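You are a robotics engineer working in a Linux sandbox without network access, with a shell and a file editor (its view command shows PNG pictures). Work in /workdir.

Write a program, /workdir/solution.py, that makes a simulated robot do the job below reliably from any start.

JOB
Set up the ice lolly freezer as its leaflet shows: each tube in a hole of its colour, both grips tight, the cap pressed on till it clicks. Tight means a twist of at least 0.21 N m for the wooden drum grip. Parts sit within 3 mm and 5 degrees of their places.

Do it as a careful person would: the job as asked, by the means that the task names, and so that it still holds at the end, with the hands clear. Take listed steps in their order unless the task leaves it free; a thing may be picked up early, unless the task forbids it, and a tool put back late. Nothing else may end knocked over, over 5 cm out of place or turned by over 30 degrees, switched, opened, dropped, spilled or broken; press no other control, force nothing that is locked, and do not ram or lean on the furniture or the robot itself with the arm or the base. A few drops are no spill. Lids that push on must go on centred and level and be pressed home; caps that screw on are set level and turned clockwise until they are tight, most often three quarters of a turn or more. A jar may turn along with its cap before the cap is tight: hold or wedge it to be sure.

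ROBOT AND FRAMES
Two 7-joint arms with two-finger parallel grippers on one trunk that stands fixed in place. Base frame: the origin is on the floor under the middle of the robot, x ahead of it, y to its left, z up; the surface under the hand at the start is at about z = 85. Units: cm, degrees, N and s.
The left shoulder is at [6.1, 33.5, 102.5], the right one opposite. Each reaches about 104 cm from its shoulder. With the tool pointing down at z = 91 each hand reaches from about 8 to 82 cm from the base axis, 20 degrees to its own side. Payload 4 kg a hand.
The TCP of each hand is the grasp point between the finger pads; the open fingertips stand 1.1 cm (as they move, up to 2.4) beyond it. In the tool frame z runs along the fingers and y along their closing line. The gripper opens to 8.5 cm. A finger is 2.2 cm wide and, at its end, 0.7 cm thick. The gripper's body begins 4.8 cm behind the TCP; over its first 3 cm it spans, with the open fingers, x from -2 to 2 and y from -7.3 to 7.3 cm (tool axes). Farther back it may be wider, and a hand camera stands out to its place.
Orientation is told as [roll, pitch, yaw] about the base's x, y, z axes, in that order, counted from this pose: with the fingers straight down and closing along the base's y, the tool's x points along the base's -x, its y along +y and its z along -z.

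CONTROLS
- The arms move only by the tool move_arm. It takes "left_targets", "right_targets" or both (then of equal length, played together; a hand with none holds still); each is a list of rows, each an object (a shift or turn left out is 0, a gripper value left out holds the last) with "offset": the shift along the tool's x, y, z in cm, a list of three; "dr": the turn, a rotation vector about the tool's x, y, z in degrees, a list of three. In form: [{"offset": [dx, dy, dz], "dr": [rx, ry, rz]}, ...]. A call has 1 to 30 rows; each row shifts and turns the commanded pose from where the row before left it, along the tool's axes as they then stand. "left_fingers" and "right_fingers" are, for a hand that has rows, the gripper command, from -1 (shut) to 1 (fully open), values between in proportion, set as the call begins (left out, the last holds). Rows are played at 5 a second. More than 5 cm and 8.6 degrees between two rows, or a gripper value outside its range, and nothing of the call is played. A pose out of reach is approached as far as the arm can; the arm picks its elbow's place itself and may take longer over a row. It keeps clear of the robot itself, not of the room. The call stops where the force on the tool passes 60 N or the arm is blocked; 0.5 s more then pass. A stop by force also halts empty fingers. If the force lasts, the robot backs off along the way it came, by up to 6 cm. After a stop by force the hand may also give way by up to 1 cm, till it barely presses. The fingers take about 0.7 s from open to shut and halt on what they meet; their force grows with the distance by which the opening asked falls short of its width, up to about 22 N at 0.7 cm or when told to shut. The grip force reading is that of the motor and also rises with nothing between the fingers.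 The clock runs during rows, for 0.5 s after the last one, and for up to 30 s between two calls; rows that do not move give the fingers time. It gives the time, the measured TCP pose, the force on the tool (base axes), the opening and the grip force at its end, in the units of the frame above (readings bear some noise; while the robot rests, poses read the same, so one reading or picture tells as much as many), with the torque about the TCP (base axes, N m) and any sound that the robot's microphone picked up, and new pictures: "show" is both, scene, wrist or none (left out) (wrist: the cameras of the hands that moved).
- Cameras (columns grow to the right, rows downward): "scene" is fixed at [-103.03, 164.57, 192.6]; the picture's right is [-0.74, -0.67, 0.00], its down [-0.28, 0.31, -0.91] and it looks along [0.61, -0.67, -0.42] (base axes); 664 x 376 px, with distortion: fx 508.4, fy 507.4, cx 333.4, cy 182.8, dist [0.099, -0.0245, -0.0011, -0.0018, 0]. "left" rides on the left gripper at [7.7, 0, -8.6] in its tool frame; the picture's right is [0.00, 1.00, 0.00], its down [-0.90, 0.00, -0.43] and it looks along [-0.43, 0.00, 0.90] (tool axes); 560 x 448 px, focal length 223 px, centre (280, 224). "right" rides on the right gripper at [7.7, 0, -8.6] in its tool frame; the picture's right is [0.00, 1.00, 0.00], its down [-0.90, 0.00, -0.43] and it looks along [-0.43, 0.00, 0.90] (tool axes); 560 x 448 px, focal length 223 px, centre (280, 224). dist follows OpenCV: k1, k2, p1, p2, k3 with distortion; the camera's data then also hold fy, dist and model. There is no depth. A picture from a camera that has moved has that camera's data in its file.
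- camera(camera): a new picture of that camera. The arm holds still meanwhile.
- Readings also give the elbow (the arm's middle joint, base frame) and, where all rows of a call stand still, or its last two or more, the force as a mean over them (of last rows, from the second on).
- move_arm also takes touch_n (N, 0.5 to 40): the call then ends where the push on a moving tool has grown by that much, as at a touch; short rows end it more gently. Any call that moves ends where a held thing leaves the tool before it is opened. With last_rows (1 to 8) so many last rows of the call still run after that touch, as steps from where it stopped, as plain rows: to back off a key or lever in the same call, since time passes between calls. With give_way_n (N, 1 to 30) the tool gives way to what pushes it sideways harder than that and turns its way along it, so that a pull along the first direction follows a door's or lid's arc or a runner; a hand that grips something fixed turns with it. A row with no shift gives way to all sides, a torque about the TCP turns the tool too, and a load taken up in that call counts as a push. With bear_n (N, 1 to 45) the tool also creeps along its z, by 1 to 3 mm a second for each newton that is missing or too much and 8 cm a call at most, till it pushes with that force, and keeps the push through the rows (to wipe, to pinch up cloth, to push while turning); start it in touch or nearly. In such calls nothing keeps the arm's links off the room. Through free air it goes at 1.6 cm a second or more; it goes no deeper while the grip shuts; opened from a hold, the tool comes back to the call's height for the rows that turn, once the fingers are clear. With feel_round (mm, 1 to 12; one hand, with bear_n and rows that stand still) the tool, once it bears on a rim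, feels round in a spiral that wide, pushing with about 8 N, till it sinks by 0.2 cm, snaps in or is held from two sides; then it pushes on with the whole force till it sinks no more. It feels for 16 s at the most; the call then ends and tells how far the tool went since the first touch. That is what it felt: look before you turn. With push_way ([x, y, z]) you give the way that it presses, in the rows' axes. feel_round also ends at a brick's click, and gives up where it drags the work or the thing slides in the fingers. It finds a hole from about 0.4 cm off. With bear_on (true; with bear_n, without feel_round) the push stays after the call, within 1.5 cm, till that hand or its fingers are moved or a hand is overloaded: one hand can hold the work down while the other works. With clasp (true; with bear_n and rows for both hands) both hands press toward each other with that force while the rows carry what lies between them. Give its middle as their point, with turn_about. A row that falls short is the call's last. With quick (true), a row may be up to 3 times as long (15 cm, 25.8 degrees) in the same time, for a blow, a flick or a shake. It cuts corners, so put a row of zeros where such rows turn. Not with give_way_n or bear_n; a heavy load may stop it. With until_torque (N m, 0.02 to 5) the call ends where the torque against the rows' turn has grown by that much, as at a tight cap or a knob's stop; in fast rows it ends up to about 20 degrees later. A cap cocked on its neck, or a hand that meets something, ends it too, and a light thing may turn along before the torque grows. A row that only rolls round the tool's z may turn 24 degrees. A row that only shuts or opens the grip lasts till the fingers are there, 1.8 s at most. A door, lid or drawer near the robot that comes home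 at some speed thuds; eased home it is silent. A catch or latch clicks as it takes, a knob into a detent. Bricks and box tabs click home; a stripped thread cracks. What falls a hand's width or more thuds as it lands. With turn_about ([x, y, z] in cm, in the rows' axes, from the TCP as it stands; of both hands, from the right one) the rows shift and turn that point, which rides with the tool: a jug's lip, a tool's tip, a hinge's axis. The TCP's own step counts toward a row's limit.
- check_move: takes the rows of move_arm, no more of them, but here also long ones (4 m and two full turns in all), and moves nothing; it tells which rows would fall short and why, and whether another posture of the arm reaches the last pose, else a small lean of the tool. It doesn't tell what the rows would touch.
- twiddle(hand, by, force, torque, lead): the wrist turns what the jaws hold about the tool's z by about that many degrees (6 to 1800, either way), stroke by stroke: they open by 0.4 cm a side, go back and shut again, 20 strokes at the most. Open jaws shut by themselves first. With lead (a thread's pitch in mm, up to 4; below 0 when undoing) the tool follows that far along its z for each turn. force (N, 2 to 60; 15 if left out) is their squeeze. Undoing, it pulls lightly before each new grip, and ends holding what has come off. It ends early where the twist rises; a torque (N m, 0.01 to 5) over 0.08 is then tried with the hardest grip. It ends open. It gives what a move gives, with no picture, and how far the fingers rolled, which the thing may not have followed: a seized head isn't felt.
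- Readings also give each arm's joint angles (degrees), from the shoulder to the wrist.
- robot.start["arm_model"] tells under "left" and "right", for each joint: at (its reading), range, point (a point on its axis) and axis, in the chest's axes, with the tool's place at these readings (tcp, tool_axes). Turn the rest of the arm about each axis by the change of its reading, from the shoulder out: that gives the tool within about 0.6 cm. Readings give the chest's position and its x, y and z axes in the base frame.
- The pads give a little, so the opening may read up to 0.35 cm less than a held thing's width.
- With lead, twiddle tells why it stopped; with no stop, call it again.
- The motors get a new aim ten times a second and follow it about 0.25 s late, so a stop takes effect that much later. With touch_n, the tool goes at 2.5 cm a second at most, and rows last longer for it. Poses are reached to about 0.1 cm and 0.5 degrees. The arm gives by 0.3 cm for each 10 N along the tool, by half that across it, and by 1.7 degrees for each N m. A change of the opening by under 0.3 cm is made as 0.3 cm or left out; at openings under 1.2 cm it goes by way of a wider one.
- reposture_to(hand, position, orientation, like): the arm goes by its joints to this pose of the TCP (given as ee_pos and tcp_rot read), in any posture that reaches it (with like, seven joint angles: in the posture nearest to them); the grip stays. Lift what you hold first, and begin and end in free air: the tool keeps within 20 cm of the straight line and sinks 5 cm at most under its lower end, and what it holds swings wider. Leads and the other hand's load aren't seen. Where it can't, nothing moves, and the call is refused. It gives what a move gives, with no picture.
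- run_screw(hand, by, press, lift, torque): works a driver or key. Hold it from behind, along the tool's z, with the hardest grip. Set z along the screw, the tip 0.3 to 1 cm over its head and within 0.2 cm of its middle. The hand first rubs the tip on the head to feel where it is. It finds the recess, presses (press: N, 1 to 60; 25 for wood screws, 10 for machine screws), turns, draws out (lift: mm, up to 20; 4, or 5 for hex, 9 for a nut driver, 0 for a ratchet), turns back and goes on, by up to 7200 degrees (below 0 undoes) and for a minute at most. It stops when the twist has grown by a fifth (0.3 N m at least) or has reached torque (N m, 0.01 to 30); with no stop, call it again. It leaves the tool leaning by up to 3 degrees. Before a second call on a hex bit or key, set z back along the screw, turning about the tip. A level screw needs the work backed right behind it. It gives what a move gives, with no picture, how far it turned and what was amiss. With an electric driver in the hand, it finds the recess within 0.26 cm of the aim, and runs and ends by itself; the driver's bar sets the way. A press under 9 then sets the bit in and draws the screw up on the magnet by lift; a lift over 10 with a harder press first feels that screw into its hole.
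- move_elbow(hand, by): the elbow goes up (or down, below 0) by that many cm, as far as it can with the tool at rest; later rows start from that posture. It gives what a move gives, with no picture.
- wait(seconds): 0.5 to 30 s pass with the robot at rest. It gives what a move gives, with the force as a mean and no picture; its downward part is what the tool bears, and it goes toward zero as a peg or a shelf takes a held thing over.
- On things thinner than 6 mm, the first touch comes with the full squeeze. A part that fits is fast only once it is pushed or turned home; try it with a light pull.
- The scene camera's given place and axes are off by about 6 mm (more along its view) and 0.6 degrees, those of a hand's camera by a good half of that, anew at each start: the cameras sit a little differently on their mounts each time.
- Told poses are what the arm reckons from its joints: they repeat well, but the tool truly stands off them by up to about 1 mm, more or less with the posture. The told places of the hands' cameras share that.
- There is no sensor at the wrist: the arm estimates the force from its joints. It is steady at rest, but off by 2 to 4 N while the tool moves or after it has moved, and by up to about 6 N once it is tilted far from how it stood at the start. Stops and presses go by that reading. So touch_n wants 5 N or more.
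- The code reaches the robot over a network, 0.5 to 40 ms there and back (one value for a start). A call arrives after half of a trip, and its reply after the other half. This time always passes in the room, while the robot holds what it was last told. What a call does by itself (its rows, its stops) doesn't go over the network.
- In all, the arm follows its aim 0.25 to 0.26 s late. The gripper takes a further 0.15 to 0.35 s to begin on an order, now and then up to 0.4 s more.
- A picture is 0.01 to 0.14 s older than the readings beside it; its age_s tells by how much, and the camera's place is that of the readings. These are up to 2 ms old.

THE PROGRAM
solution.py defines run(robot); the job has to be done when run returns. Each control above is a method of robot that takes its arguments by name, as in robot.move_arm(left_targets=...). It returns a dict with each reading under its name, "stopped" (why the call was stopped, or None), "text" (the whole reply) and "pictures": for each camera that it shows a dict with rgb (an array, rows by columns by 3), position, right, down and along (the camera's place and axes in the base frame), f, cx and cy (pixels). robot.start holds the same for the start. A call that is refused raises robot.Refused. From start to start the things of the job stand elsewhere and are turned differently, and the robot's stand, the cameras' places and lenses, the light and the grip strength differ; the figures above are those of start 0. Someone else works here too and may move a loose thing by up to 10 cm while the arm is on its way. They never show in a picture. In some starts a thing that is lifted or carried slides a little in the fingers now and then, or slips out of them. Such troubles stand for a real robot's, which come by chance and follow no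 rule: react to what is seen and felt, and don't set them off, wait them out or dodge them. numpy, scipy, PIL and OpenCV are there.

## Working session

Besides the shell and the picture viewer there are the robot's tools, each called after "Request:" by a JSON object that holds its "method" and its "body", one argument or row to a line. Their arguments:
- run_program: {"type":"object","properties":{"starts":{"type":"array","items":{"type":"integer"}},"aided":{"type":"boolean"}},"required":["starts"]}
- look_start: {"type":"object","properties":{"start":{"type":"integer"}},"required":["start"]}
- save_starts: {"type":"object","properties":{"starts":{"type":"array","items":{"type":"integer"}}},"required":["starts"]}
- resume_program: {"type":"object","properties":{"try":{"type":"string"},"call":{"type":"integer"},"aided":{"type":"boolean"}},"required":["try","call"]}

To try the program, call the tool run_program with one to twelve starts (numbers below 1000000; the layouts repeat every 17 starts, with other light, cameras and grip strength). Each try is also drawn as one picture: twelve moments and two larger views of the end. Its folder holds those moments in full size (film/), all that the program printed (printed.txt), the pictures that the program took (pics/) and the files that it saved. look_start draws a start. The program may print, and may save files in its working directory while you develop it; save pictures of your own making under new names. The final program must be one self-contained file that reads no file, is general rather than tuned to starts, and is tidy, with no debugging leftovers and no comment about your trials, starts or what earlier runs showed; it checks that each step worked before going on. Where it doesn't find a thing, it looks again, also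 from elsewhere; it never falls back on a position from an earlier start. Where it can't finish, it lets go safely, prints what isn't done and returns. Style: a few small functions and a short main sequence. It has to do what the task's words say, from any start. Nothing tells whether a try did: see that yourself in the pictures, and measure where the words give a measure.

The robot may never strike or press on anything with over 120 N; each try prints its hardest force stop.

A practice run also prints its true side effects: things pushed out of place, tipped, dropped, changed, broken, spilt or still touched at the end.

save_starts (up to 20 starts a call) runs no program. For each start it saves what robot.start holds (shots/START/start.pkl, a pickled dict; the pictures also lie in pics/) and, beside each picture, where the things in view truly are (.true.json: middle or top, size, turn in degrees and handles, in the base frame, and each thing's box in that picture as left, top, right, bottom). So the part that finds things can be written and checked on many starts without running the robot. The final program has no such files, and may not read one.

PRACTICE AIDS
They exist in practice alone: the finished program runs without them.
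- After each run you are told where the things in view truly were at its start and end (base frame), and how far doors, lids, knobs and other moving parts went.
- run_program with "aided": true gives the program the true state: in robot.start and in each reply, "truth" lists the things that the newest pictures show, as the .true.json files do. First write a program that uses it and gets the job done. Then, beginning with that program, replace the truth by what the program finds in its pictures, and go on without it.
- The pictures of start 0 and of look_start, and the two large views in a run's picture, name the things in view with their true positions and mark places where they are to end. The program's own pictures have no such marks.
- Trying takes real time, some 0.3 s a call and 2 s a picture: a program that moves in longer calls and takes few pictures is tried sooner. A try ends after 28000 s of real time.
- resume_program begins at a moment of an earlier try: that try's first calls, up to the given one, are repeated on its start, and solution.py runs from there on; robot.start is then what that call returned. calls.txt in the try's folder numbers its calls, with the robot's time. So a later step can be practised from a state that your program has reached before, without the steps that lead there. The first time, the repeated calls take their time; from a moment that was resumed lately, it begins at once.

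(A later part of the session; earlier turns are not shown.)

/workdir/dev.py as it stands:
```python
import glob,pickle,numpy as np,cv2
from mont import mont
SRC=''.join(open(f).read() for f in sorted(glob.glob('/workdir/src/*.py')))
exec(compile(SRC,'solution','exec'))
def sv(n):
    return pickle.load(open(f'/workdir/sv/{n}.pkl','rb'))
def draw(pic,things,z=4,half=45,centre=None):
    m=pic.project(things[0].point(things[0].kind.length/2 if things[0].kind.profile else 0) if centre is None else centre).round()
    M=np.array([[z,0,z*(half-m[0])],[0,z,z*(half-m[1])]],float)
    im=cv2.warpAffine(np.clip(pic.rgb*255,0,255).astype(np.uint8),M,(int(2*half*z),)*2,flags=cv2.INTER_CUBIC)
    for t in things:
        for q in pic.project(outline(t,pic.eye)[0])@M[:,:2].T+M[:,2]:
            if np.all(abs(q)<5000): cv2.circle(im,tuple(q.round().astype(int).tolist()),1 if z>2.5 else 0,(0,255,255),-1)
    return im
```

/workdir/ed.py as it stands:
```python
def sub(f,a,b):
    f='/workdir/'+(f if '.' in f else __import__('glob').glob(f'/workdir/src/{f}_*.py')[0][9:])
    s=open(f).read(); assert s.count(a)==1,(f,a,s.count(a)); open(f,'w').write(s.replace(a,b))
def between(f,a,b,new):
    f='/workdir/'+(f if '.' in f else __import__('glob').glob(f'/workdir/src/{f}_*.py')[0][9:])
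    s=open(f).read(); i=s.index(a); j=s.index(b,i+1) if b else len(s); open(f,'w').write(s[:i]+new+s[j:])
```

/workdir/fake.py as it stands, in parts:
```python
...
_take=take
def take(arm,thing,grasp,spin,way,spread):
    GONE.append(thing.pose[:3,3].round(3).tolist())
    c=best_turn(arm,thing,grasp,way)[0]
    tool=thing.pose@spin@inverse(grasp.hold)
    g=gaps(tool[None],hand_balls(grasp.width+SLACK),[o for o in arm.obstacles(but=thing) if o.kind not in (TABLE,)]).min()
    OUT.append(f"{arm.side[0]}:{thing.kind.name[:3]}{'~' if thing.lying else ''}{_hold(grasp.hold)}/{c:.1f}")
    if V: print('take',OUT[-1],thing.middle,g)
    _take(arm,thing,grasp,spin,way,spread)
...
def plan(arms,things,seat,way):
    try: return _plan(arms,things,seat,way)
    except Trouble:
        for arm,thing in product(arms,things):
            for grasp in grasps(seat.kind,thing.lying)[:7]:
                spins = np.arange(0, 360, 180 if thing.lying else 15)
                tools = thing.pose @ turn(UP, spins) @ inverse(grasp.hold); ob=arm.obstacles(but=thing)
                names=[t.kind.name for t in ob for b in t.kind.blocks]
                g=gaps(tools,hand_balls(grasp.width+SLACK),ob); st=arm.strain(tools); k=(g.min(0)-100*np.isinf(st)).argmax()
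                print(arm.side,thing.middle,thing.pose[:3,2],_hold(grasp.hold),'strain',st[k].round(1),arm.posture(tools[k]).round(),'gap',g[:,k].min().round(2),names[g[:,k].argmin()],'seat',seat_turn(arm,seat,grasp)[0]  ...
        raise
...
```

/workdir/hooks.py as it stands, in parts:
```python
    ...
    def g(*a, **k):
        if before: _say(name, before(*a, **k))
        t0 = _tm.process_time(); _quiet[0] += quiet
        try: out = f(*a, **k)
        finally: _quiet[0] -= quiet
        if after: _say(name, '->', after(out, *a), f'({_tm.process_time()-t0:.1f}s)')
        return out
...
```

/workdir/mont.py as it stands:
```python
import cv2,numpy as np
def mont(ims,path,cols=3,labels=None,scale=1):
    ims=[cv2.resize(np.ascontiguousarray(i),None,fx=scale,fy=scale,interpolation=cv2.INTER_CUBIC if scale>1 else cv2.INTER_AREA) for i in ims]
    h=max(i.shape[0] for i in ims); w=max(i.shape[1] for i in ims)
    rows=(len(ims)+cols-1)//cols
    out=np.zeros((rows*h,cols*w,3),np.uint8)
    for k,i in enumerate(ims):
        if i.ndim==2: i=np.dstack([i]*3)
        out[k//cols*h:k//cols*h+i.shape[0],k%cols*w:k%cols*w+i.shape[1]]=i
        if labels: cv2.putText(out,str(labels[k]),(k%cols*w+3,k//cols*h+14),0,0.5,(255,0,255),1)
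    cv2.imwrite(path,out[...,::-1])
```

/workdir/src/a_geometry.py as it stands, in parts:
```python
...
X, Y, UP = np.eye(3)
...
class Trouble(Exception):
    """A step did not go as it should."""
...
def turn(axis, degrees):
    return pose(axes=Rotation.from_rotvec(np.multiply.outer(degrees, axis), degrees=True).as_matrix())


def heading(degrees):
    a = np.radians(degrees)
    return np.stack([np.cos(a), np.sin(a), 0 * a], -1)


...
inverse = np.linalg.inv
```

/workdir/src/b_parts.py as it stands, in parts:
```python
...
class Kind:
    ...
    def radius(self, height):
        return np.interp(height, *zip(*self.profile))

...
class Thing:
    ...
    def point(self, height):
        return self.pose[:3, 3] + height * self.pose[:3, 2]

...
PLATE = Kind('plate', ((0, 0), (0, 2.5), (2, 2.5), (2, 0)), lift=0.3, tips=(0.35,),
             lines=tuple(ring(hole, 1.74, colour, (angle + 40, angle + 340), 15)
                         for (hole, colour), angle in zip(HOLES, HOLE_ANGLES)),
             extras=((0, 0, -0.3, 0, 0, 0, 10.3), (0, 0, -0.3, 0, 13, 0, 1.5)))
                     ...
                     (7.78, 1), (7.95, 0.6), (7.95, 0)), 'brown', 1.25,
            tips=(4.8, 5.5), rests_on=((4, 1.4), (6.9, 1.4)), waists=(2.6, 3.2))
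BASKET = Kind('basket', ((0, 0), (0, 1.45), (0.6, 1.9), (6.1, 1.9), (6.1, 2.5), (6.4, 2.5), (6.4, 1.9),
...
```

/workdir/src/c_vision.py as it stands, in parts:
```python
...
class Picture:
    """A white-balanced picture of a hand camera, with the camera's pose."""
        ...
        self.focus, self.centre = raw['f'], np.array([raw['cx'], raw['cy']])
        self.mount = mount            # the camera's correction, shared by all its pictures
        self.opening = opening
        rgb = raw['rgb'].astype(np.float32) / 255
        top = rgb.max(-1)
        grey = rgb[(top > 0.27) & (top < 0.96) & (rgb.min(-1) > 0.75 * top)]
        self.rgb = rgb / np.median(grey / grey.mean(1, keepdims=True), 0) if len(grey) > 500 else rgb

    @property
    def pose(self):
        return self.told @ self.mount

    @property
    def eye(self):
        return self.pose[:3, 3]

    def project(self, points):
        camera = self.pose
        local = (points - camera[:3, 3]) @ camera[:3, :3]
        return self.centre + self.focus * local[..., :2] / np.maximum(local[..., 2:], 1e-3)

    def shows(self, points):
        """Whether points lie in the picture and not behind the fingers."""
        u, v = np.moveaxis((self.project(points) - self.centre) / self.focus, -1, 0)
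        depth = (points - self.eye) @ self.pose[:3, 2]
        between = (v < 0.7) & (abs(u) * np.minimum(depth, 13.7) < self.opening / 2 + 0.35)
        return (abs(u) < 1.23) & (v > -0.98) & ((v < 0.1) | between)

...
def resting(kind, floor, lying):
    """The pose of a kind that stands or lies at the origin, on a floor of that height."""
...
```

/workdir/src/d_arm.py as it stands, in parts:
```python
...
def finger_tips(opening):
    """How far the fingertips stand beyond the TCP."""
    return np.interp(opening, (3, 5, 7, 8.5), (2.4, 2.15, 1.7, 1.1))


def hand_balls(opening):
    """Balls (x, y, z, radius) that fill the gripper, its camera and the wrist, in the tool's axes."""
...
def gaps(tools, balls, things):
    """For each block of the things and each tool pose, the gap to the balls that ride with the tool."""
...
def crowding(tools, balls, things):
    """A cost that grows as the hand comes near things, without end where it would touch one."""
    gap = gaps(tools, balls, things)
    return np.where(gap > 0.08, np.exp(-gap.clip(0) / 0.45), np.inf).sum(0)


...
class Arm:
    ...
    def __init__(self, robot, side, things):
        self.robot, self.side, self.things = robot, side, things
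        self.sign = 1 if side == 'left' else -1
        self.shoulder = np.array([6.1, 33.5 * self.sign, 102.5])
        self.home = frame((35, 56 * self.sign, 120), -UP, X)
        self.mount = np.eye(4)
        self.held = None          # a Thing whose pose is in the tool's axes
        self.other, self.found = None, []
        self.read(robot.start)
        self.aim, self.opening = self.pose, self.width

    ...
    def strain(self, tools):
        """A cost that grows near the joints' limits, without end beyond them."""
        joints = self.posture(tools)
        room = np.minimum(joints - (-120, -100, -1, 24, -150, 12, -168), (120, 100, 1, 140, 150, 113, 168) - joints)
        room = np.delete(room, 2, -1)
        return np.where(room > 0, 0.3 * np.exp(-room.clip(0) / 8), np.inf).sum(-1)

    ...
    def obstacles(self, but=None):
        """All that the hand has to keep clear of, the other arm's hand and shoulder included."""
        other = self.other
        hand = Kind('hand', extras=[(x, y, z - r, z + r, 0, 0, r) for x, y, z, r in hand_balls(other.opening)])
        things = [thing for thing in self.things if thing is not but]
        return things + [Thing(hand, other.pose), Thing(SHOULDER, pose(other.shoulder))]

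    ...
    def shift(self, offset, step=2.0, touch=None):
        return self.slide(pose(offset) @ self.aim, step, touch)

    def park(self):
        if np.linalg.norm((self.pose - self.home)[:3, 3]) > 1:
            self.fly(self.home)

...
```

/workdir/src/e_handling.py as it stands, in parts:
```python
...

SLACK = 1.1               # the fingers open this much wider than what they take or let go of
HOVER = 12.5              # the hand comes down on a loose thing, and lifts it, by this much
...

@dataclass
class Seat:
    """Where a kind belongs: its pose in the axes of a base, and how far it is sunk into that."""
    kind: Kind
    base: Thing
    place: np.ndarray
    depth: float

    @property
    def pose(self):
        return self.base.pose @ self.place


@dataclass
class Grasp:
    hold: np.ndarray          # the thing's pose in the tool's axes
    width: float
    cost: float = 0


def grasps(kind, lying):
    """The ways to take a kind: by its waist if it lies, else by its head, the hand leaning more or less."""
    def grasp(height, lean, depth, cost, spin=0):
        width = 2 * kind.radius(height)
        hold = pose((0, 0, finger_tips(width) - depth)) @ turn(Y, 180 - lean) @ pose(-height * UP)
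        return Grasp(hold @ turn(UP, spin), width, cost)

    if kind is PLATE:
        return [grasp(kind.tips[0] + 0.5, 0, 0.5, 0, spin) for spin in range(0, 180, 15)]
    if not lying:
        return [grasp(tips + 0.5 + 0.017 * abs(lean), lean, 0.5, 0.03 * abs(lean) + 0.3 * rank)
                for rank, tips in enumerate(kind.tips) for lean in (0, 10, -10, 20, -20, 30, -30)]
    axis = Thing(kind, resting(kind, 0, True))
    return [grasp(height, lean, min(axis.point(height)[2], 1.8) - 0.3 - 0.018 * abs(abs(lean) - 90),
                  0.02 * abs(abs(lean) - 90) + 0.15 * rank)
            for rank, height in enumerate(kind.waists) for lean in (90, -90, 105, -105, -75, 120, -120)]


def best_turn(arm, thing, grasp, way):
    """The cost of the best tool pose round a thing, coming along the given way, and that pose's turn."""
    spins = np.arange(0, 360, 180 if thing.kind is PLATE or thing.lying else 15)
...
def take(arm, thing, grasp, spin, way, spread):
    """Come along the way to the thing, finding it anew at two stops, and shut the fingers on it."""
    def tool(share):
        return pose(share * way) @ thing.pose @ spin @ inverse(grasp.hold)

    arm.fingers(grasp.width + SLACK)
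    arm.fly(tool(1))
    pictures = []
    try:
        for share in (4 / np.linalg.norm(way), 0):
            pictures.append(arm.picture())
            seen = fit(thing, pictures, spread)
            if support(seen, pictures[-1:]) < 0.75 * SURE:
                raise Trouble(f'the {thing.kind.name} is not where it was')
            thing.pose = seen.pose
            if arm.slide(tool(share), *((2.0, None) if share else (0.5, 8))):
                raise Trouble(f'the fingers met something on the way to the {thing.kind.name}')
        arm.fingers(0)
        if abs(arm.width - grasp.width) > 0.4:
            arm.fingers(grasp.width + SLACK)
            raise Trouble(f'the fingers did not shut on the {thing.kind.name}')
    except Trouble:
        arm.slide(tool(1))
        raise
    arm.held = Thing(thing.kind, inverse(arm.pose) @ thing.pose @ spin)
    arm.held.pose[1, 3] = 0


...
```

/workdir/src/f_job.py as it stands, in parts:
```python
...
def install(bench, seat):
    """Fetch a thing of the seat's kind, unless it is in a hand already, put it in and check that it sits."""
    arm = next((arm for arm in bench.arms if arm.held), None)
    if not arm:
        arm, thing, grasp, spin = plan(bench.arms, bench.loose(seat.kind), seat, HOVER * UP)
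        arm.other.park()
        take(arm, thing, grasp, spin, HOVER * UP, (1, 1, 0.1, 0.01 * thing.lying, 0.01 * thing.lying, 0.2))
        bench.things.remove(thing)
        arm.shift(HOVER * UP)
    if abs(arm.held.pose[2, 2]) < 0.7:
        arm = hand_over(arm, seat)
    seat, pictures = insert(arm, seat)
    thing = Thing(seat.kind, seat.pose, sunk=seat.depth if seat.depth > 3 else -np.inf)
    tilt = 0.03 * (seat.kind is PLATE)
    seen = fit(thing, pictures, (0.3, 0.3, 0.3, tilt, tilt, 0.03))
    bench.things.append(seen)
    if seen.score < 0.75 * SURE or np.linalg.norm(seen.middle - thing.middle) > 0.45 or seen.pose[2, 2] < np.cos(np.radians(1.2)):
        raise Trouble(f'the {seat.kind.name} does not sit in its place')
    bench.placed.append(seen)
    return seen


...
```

```bash
cd /workdir && python - <<'EOF'
from ed import *
between('e','@dataclass\nclass Grasp','def take(','''@dataclass
class Grasp:
    hold: np.ndarray          # the thing's pose in the tool's axes
    width: float
    cost: float = 0
    by_waist: bool = False    # held so, it cannot be put in; the other hand has to take it over


def grasps(kind, lying):
    """The ways to take a kind: by its head, the hand leaning more or less, or by its waist if it lies."""
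    def hold(height, lean, depth, width):
        return pose((0, 0, finger_tips(width) - depth)) @ turn(Y, 180 - lean) @ pose(-height * UP)

    def deepest(height, lean):
        """How far the fingertips may pass the axis of the lying thing and keep off the floor."""
        cos, sin, _ = abs(heading(lean))
        return (Thing(kind, resting(kind, 0, True)).point(height)[2] - 0.3 - FINGER * cos) / sin

    def by_head(tips, lean, cost):
        cos, sin, _ = abs(heading(lean))
        depth, width = min(FINGER, deepest(tips, lean)) if lying else 0.5, 2 * kind.radius(tips + 0.5)
        return Grasp(hold(tips + depth * cos + FINGER * sin, lean, depth, width), width, cost)

    def by_waist(height, lean, cost):
        width = 2 * kind.radius(height)
        return Grasp(hold(height, lean, min(1.5, deepest(height, lean)), width), width, cost, True)

    if kind is PLATE:
        level = by_head(kind.tips[0], 0, 0)
        return [replace(level, hold=level.hold @ turn(UP, spin)) for spin in range(0, 180, 15)]
    if not lying:
        return [by_head(tips, lean, 0.03 * abs(lean) + 0.3 * rank)
                for rank, tips in enumerate(kind.tips) for lean in (0, 10, -10, 20, -20, 30, -30)]
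    return ([by_waist(height, lean, 0.02 * abs(abs(lean) - 90) + 0.25 * rank)
             for rank, height in enumerate(kind.waists) for lean in (90, -90, 105, -105, -75, 120, -120)]
            + [by_head(kind.tips[0], lean, 0.04 * abs(lean)) for lean in (45, -45, 60, -60)])


def best_turn(arm, thing, grasp, way):
    """The cost of the best tool pose round a thing, coming along the given way, and that pose's turn."""
    spins = np.arange(0, 360, 180 if thing.kind is PLATE or grasp.by_waist else 15)
    tools = thing.pose @ turn(UP, spins) @ inverse(grasp.hold)
    path = pose(np.outer((0, 0.2, 0.5, 1), way))[:, None] @ tools
    cost = arm.strain(path).max(0) + 0.01 * (tools[:, :3, 0] @ X + 1)
    if thing.lying:
        cost[abs(tools[:, 2, 1]) > 0.1] = np.inf
    if np.isfinite(cost).any():
        cost += crowding(path, hand_balls(grasp.width + SLACK), arm.obstacles(but=thing)).max(0)
    return cost.min(), turn(UP, spins[cost.argmin()])


def seat_turn(arm, seat, grasp):
    return best_turn(arm, Thing(seat.kind, seat.pose), grasp, (seat.depth + 3) * UP)


def plan(arms, things, seat, way):
    """The best arm, thing, grasp and turn to take one of the things, so that it can reach the seat."""
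    options = []
    for arm, lying in product(arms, {thing.lying for thing in things}):
        handed_on = lying and min(grasp.cost + seat_turn(arm.other, seat, grasp)[0] for grasp in grasps(seat.kind, False))
        for grasp in grasps(seat.kind, lying):
            onward = handed_on + 2 * (arm.side == 'left') if grasp.by_waist else seat_turn(arm, seat, grasp)[0]
            onward += grasp.cost + 0.15 * arm.parked
            for thing in things:
                if thing.lying == lying and onward < min((option[0] for option in options), default=np.inf):
                    cost, spin = best_turn(arm, thing, grasp, way)
                    options.append((onward + cost, arm, thing, grasp, spin))
    cost, *choice = min(options, key=lambda option: option[0], default=[np.inf])
    if np.isinf(cost):
        raise Trouble(f'no {seat.kind.name} is in sight and in reach')
    return choice


''')
sub('e',"SLACK = 1.1 ","FINGER = 1.1              # half a finger's width\nSLACK = 1.1 ")
sub('b',"waists=(2.6, 3.2))","waists=(2.6, 3.2, 4.2, 5.2))")
sub('d','''    def park(self):
        if np.linalg.norm((self.pose - self.home)[:3, 3]) > 1:
''','''    @property
    def parked(self):
        return np.linalg.norm((self.pose - self.home)[:3, 3]) < 1

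    def park(self):
        if not self.parked:
''')
sub('f','''        arm.shift(HOVER * UP)
    if abs(arm.held.pose[2, 2]) < 0.7:
''','''        arm.shift(HOVER * UP)
    if arm.by_waist:
''')
sub('e',"    arm.held.pose[1, 3] = 0\n","    arm.held.pose[1, 3], arm.by_waist = 0, grasp.by_waist\n")
sub('d',"        self.other, self.found = None, []\n","        self.by_waist = False\n        self.other, self.found = None, []\n")
EOF
export OMP_NUM_THREADS=1 OPENBLAS_NUM_THREADS=1; (python fake.py 0 1 2 3 4 5 6 7 8 > o1 2>&1 &) ; python fake.py 9 10 11 12 13 14 15 16 > o2 2>&1; sleep 15; cat o1 o2 | grep -E '^[0-9]|FK' | sed -e 's/l:pla[^ ]* //' | cut -c1-420
```

```text
0 l:gri0/0.1>0.0 r:gri~-90/0.5 l:gri0/0.3>0.0 l:bas0/0.0>0.3 l:cap0/0.6>0.3 l:red0/0.0>0.7 l:red0/0.0>0.7 l:red-20/0.0>0.8 l:red10/0.2>1.1 l:gre0/0.0>0.6 l:gre0/0.0>0.6 l:gre0/0.1>0.6 l:gre10/0.0>0.5 l:ora0/0.0>0.6 l:ora0/0.0>0.9 l:ora-10/0.1>0.5 r:ora~90/0.5 l:ora0/0.1>0.9 r:cup0/0.0>0.2 cpu 16 calls 362 travel 9988
1 l:gri0/0.0>0.0 r:gri~-75/0.7 l:gri0/0.3>0.0 l:bas~45/0.4>0.2 l:cap-10/0.3>0.2 l:red0/0.0>0.7 l:red0/0.0>0.7 l:red-10/0.0>1.1 l:red10/0.1>1.1 l:gre0/0.0>0.6 l:gre0/0.2>0.6 l:gre0/0.0>0.6 l:gre10/0.2>0.5 l:ora0/0.0>0.6 l:ora0/0.0>0.9 l:ora0/0.0>0.6 r:ora~-105/0.9 l:ora0/0.1>0.9 l:cup0/0.0>0.3 cpu 11 calls 344 travel 9314
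2 r:gri~90/1.0 l:gri-30/0.1>0.0 r:gri~-90/1.0 l:gri0/0.3>0.0 l:bas0/0.1>0.3 l:cap-10/0.4>0.2 l:red0/0.0>0.7 l:red0/0.0>0.7 l:red10/0.0>1.1 l:red-20/0.0>0.8 l:gre0/0.0>0.6 l:gre0/0.1>0.6 r:gre~45/1.0>0.3 FAIL Trouble('no green tube is in sight and in reach') run persist install plan plan cpu 12 calls 272 travel 7428
3 r:gri~90/0.8 l:gri0/0.3>0.0 r:gri~-90/0.8 l:gri0/0.3>0.0 l:bas~60/0.2>0.4 l:cap0/0.7>0.3 l:red0/0.2>0.7 l:red0/0.2>0.7 l:red10/0.2>1.1 l:red-20/0.0>0.8 l:gre0/0.0>0.6 l:gre0/0.0>0.6 l:gre0/0.2>0.6 l:gre0/0.0>0.6 l:ora0/0.0>0.6 l:ora0/0.0>0.9 l:ora10/0.1>0.5 l:ora10/0.2>0.8 r:cup0/0.0>0.2 cpu 13 calls 366 travel 9381
4 r:gri~-90/0.5 l:gri-10/0.3>0.0 r:gri~-105/0.4 l:gri0/0.2>0.0 l:bas0/0.1>0.3 l:cap-10/0.4>0.2 l:red0/0.0>0.7 l:red0/0.1>0.7 l:red-10/0.0>1.1 l:red-20/0.0>0.8 l:gre0/0.0>0.6 l:gre0/0.0>0.6 l:gre0/0.0>0.6 r:gre~-75/0.9 l:gre0/0.1>0.6 l:ora0/0.0>0.6 l:ora0/0.0>0.9 l:ora0/0.0>0.6 l:ora20/0.0>0.7 l:cup0/0.0>0.2 cpu 14 calls 368 travel 10355
5 r:gri~-90/0.5 l:gri-10/0.3>0.0 r:gri~105/1.5 l:gri20/1.5>0.0 l:bas0/0.1>0.3 l:cap-10/0.4>0.2 l:red0/0.0>0.7 FAIL Trouble('there is no clear way for the hand') run persist install insert insert fly route route cpu 7 calls 158 travel 5534
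6 r:gri~90/0.5 FAIL Trouble('no grip is in sight and in reach') run persist set_grip install hand_over plan plan cpu 2 calls 67 travel 3191
7 l:gri0/0.0>0.0 r:gri~90/1.0 l:gri0/0.3>0.0 l:bas0/0.0>0.3 l:cap-10/0.3>0.2 l:red0/0.0>0.7 l:red0/0.0>0.7 l:red-10/0.2>1.1 l:red-10/0.0>1.1 l:gre0/0.0>0.6 l:gre0/0.0>0.6 l:gre10/0.1>0.5 r:gre~45/1.0>0.4 l:ora0/0.0>0.6 l:ora0/0.0>0.9 l:ora0/0.1>0.6 r:ora~-75/0.9 l:ora0/0.0>0.9 r:cup0/0.0>0.2 cpu 16 calls 371 travel 9745
8 r:gri~-75/0.9 FAIL Trouble('no grip is in sight and in reach') run persist set_grip install hand_over plan plan cpu 2 calls 67 travel 3299
9 r:gri~120/0.6 l:gri~45/0.3>0.0 FAIL Trouble('no grip is in sight and in reach') run persist set_grip install plan plan cpu 3 calls 88 travel 3853
10 r:gri~-90/1.0 l:gri-10/0.3>0.0 r:gri~-105/0.9 l:gri0/0.6>0.0 l:bas0/0.0>0.3 l:cap-10/0.3>0.2 l:red0/0.0>0.7 l:red0/0.1>0.7 l:red-10/0.0>1.1 r:red~105/0.9 l:red-20/0.0>0.8 l:gre0/0.0>0.6 l:gre0/0.0>0.6 l:gre0/0.0>0.6 l:gre10/0.1>0.5 l:ora0/0.0>0.6 l:ora0/0.1>0.9 l:ora10/0.0>0.5 l:ora20/0.0>0.7 l:cup0/0.1>0.2 cpu 16 calls 376 travel 10151
11 r:gri~-90/0.6 l:gri0/0.3>0.0 FAIL Trouble('no grip is in sight and in reach') run persist set_grip install plan plan cpu 3 calls 85 travel 3802
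12 r:gri~-90/0.8 l:gri0/0.3>0.0 r:gri~105/0.6 l:gri20/1.5>0.0 l:bas0/0.0>0.3 l:cap0/0.5>0.3 l:red0/0.0>0.7 l:red0/0.0>0.7 l:red-10/0.0>1.1 l:red10/0.0>1.1 l:gre0/0.0>0.6 l:gre0/0.0>0.6 r:gre~45/0.8>0.3 FAIL Trouble('no green tube is in sight and in reach') run persist install plan plan cpu 12 calls 273 travel 7474
13 r:gri~-105/0.7 l:gri-30/0.1>0.0 r:gri~-120/1.1 l:gri0/0.1>0.0 l:bas0/0.0>0.3 l:cap0/0.6>0.3 l:red10/0.0>0.6 l:red-30/0.0>0.6 r:red~90/0.8 l:red-10/0.0>1.1 r:red~-75/0.7 l:red-30/0.0>0.5 l:gre0/0.2>0.6 l:gre0/0.3>0.6 l:gre0/0.1>0.6 l:gre20/0.2>0.4 l:ora0/0.0>0.6 l:ora0/0.1>0.9 l:ora10/0.0>0.5 l:ora10/0.1>0.7 r:cup0/0.0>0.2 cpu 16 calls 393 travel 10796
14 r:gri~90/0.9 l:gri0/0.3>0.0 r:gri~120/1.6 l:gri~45/0.3>0.0 l:bas0/0.0>0.3 l:cap0/0.2>0.3 l:red0/0.2>0.7 l:red0/0.2>0.8 l:red-10/0.0>1.1 l:red30/0.0>0.5 l:gre0/0.0>0.6 l:gre0/0.0>0.7 l:gre0/0.1>0.6 l:gre10/0.0>0.5 l:ora0/0.0>0.6 l:ora10/0.0>0.8 l:ora20/0.1>0.4 FAIL Trouble('no orange tube is in sight and in reach') run persist install plan plan cpu 10 calls 314 travel 8007
15 r:gri~90/0.6 l:gri0/0.3>0.0 r:gri~-90/3.2 l:gri0/0.3>0.0 l:bas0/0.0>0.3 l:cap0/0.3>0.3 l:red0/0.1>0.7 FAIL Trouble('there is no clear way for the hand') run persist install insert insert fly route route cpu 7 calls 157 travel 5648
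16 r:gri~-75/0.9 l:gri0/0.3>0.0 r:gri~-75/1.1 l:gri0/0.6>0.0 l:bas0/0.0>0.3 l:cap0/0.4>0.3 l:red0/0.0>0.7 l:red0/0.0>0.7 l:red10/0.0>1.1 l:red10/0.1>1.1 l:gre0/0.0>0.6 l:gre0/0.0>0.6 l:gre0/0.2>0.6 l:gre0/0.0>0.6 l:ora0/0.0>0.6 l:ora0/0.0>0.9 l:ora0/0.0>0.6 l:ora0/0.1>0.9 l:cup0/0.0>0.3 cpu 12 calls 357 travel 10472
```

```bash
cd /workdir && python - <<'EOF'
from ed import *
sub('fake.py',"for grasp in grasps(seat.kind,thing.lying)[:7]:","for grasp in sorted(grasps(seat.kind,thing.lying),key=lambda g:-gaps(thing.pose @ turn(UP, np.arange(0, 360, 180 if thing.lying else 15)) @ inverse(g.hold),hand_balls(g.width+SLACK),arm.obstacles(but=thing)).min(0).max())[:3]:")
EOF
export OMP_NUM_THREADS=1 OPENBLAS_NUM_THREADS=1; (python fake.py 2 5 6 9  > o1 2>&1 &) ; python fake.py 11 12 14 15 > o2 2>&1; sleep 5; cat o1 o2 | sed -e 's/l:pla.*FAIL//' -e 's/np.int64//g' | cut -c1-170
```

```text
left [ 16.4 -30.5  85.7] [-0.8 -0.5  0. ] 120 strain 0.0 [ 65.  50.   0.  69. -35.  61. 100.] gap -0.1 table seat 
left [ 16.4 -30.5  85.7] [-0.8 -0.5  0. ] -120 strain 0.0 [ 65.  50.   0.  69. -35.  61. -80.] gap -0.1 table seat 
left [ 16.4 -30.5  85.7] [-0.8 -0.5  0. ] 105 strain 0.0 [ 72.  50.   0.  62. -17.  64.  82.] gap -0.15 table seat 
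right [ 16.4 -30.5  85.7] [-0.8 -0.5  0. ] 45 strain inf [-136.   25.    0.  155.  -10.   44.   -0.] gap 1.06 table seat 
right [ 16.4 -30.5  85.7] [-0.8 -0.5  0. ] -45 strain inf [-136.   25.    0.  155.  -10.   44.  180.] gap 1.06 table seat 
right [ 16.4 -30.5  85.7] [-0.8 -0.5  0. ] 60 strain inf [-130.    3.    0.  161.  -12.   44.   -6.] gap 0.8 table seat 
2  Trouble('no green tube is in sight and in reach') run persist install plan plan cpu 13 calls 272 travel 7428
route left [ 38.   -2.7 109.7] [49. 24.  0. 67.  0. 89. 54.] [ 37.4  10.8 112.9] [36. 10.  0. 80.  0. 90. 54.] [4.9 3. ]
   0 0 [0. 0. 0.] 0.07 grip ((23), (1)) 109.7
   4 0 [0. 0. 0.] 0.07 grip ((23), (1)) 109.7
   8 0 [0.1 0.1 0. ] 1.63 grip ((21), (1)) 109.7
   8 7 [0.1 0.1 0. ] 0.33 grip ((7), (1)) 109.7
   14 7 [0.3 inf 0. ] 3.01 plate ((39), (2)) 109.7
   14 14 [0.2 inf 0. ] 1.29 grip ((21), (0)) 109.7
5  Trouble('there is no clear way for the hand') run persist install insert insert fly route route cpu 7 calls 158 travel 5534
left [ 38.   0. 118.] [-0.   0.7  0.7] 30 strain 0.0 [ 37. -16.   0. 112. -19.  35. -39.] gap 2.26 hand seat inf
left [ 38.   0. 118.] [-0.   0.7  0.7] -30 strain 0.0 [ 37. -16.   0. 112. -19.  35. 141.] gap 2.26 hand seat inf
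left [ 38.   0. 118.] [-0.   0.7  0.7] -20 strain 0.1 [ 26. -12.   0. 106. -36.  50. 160.] gap 2.22 hand seat inf
6  Trouble('no grip is in sight and in reach') run persist set_grip install hand_over plan plan cpu 2 calls 67 travel 3191
left [43.   2.3 87.4] [-0.4  0.9 -0. ] 105 strain 0.1 [  44.   43.    0.   74.    5.   76. -161.] gap -0.37 green tube seat 
left [43.   2.3 87.4] [-0.4  0.9 -0. ] 105 strain 0.1 [  44.   42.    0.   76.    5.   75. -161.] gap -0.75 green tube seat 
left [43.   2.3 87.4] [-0.4  0.9 -0. ] -105 strain 0.0 [44. 42.  0. 76.  5. 75. 19.] gap -0.75 green tube seat 
right [43.   2.3 87.4] [-0.4  0.9 -0. ] 105 strain 0.0 [ 34.  34.   0.  92. -17.  53.  91.] gap -0.37 green tube seat 
right [43.   2.3 87.4] [-0.4  0.9 -0. ] 105 strain 0.0 [ 35.  34.   0.  91. -17.  53.  90.] gap -0.75 green tube seat 
right [43.   2.3 87.4] [-0.4  0.9 -0. ] -105 strain 0.0 [ 35.  34.   0.  91. -17.  53. -90.] gap -0.75 green tube seat 
9  Trouble('no grip is in sight and in reach') run persist set_grip install plan plan cpu 3 calls 88 travel 3853
left [39.4  5.7 87. ] [-0.6 -0.8 -0. ] -75 strain 0.0 [  51.   30.    0.  101.   19.   55. -118.] gap 0.48 drum seat 
left [39.4  5.7 87. ] [-0.6 -0.8 -0. ] -75 strain 0.0 [  50.   30.    0.  101.   19.   55. -117.] gap 0.3 drum seat 
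left [39.4  5.7 87. ] [-0.6 -0.8 -0. ] 105 strain 0.0 [ 29.  28.   0. 103. -18.  51. 108.] gap -0.06 grip seat 
right [39.4  5.7 87. ] [-0.6 -0.8 -0. ] -75 strain 0.0 [ 49.  28.   0. 104.  -3.  31.   9.] gap 0.48 drum seat 
right [39.4  5.7 87. ] [-0.6 -0.8 -0. ] -75 strain 0.0 [ 49.  29.   0. 103.  -3.  32.   9.] gap 0.3 drum seat 
right [39.4  5.7 87. ] [-0.6 -0.8 -0. ] 105 strain inf [  51.   48.    0.   66.    1.   81. -176.] gap -0.06 grip seat 
11  Trouble('no grip is in sight and in reach') run persist set_grip install plan plan cpu 3 calls 85 travel 3802
left [ 32.2 -22.6  85.9] [-0. -1.  0.] -75 strain 0.1 [  66.   58.    0.   46.    5.   89. -157.] gap 0.0 table seat 
left [ 32.2 -22.6  85.9] [-0. -1.  0.] 120 strain 0.1 [ 55.  35.   0. 102. -49.  24.  78.] gap -0.03 table seat 
left [ 32.2 -22.6  85.9] [-0. -1.  0.] -120 strain 0.1 [  55.   35.    0.  102.  -49.   24. -102.] gap -0.03 table seat 
right [ 32.2 -22.6  85.9] [-0. -1.  0.] -75 strain 0.1 [ 14.  13.   0. 133. -24.  34.  96.] gap 0.0 table seat 
right [ 32.2 -22.6  85.9] [-0. -1.  0.] 120 strain 0.1 [  48.   30.    0.  113.   22.   64. -153.] gap -0.03 table seat 
right [ 32.2 -22.6  85.9] [-0. -1.  0.] -120 strain 0.0 [ 48.  30.   0. 113.  22.  64.  27.] gap -0.03 table seat 
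12  Trouble('no green tube is in sight and in reach') run persist install plan plan cpu 13 calls 273 travel 7474
left [ 44.  -27.5  85.9] [-0. -1.  0.] -75 strain inf [  60.   79.    0.   -0.    7.  113. -148.] gap 0.08 table seat 
left [ 44.  -27.5  85.9] [-0. -1.  0.] 120 strain 0.0 [ 48.  47.   0.  77. -35.  38.  67.] gap 0.05 table seat 
left [ 44.  -27.5  85.9] [-0. -1.  0.] -120 strain 0.0 [  48.   47.    0.   77.  -35.   38. -113.] gap 0.05 table seat 
right [ 44.  -27.5  85.9] [-0. -1.  0.] -75 strain 0.0 [  2.  24.   0. 114. -20.  43. 103.] gap 0.08 table seat 
right [ 44.  -27.5  85.9] [-0. -1.  0.] 120 strain 0.0 [  33.   35.    0.  103.   29.   64. -141.] gap 0.05 table seat 
right [ 44.  -27.5  85.9] [-0. -1.  0.] -120 strain 0.0 [ 33.  35.   0. 103.  29.  64.  39.] gap 0.05 table seat 
14  Trouble('no orange tube is in sight and in reach') run persist install plan plan cpu 10 calls 314 travel 8007
route left [ 48.8   4.2 109.9] [34. 29.  0. 58. -0. 93. -0.] [ 47.3  15.9 113. ] [23. 19.  0. 69. -0. 93. 67.] [3.5 3. ]
   0 0 [0. 0. 0.] 0.41 grip ((21), (1)) 109.9
   4 0 [0.1 0.1 0. ] 0.41 grip ((21), (1)) 109.9
   8 0 [0.3 0.2 0. ] 1.59 grip ((19), (1)) 109.9
   8 7 [0.1 0.1 0. ] 0.58 grip ((5), (1)) 109.9
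   14 7 [inf inf  0.] 2.1 grip ((24), (0)) 109.9
   14 14 [0.2 inf 0. ] 0.94 grip ((19), (0)) 109.9
15  Trouble('there is no clear way for the hand') run persist install insert insert fly route route cpu 5 calls 157 travel 5648
```

```bash
cd /workdir && cat > t3.py <<'EOF'
from dev import *
ims=[]
for n,c in ((9,(43,2.3,87)),(11,(39.4,5.7,87)),(15,(50,-2,87)),(5,(42,-11,87))):
    P,T=sv(n); c=np.array(c)
    pics=[Picture(P[k],np.eye(4)) for k in ('R0','R1','R2','R3','R4')]
    p=min(pics,key=lambda p:np.linalg.norm((p.eye-c)[:2])+100*(not p.shows(c[None])[0]))
    ims.append(draw(p,[],z=2.4,half=65,centre=c))
    print(n,[(k,p[:3,3].round(1).tolist()) for k,p,s in pickle.load(open(f'sv/f{n}.pkl','rb'))[0] if np.linalg.norm((p[:3,3]-c)[:2])<11 and k!='rack'])
mont(ims,'v/a.png',cols=4)
EOF
python t3.py
```

```text
9 [('red tube', [47.2, -4.0, 86.0]), ('green tube', [37.4, -1.7, 86.0]), ('orange tube', [38.7, 3.0, 86.1]), ('orange tube', [32.8, 2.7, 86.0]), ('grip', [44.7, -1.3, 87.5]), ('cup', [40.8, -6.8, 86.2]), ('drum', [35.9, 3.9, 98.3])]
11 [('orange tube', [33.2, 3.0, 85.6]), ('grip', [47.8, 3.1, 87.0]), ('grip', [41.6, 9.0, 87.1])]
15 [('red tube', [48.8, 4.2, 86.0]), ('red tube', [50.6, -7.7, 85.9]), ('orange tube', [43.2, -2.3, 85.9]), ('orange tube', [43.2, 2.7, 85.9]), ('grip', [57.8, -0.7, 87.3]), ('grip', [52.7, 0.5, 87.3])]
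5 [('red tube', [38.0, -2.7, 85.8]), ('orange tube', [48.2, -16.3, 85.8]), ('orange tube', [33.1, -7.4, 85.8]), ('orange tube', [33.1, -12.4, 85.8]), ('grip', [38.5, -12.7, 87.2]), ('cup', [41.8, -19.9, 86.0]), ('drum', [36.3, -6.4, 98.3])]
```

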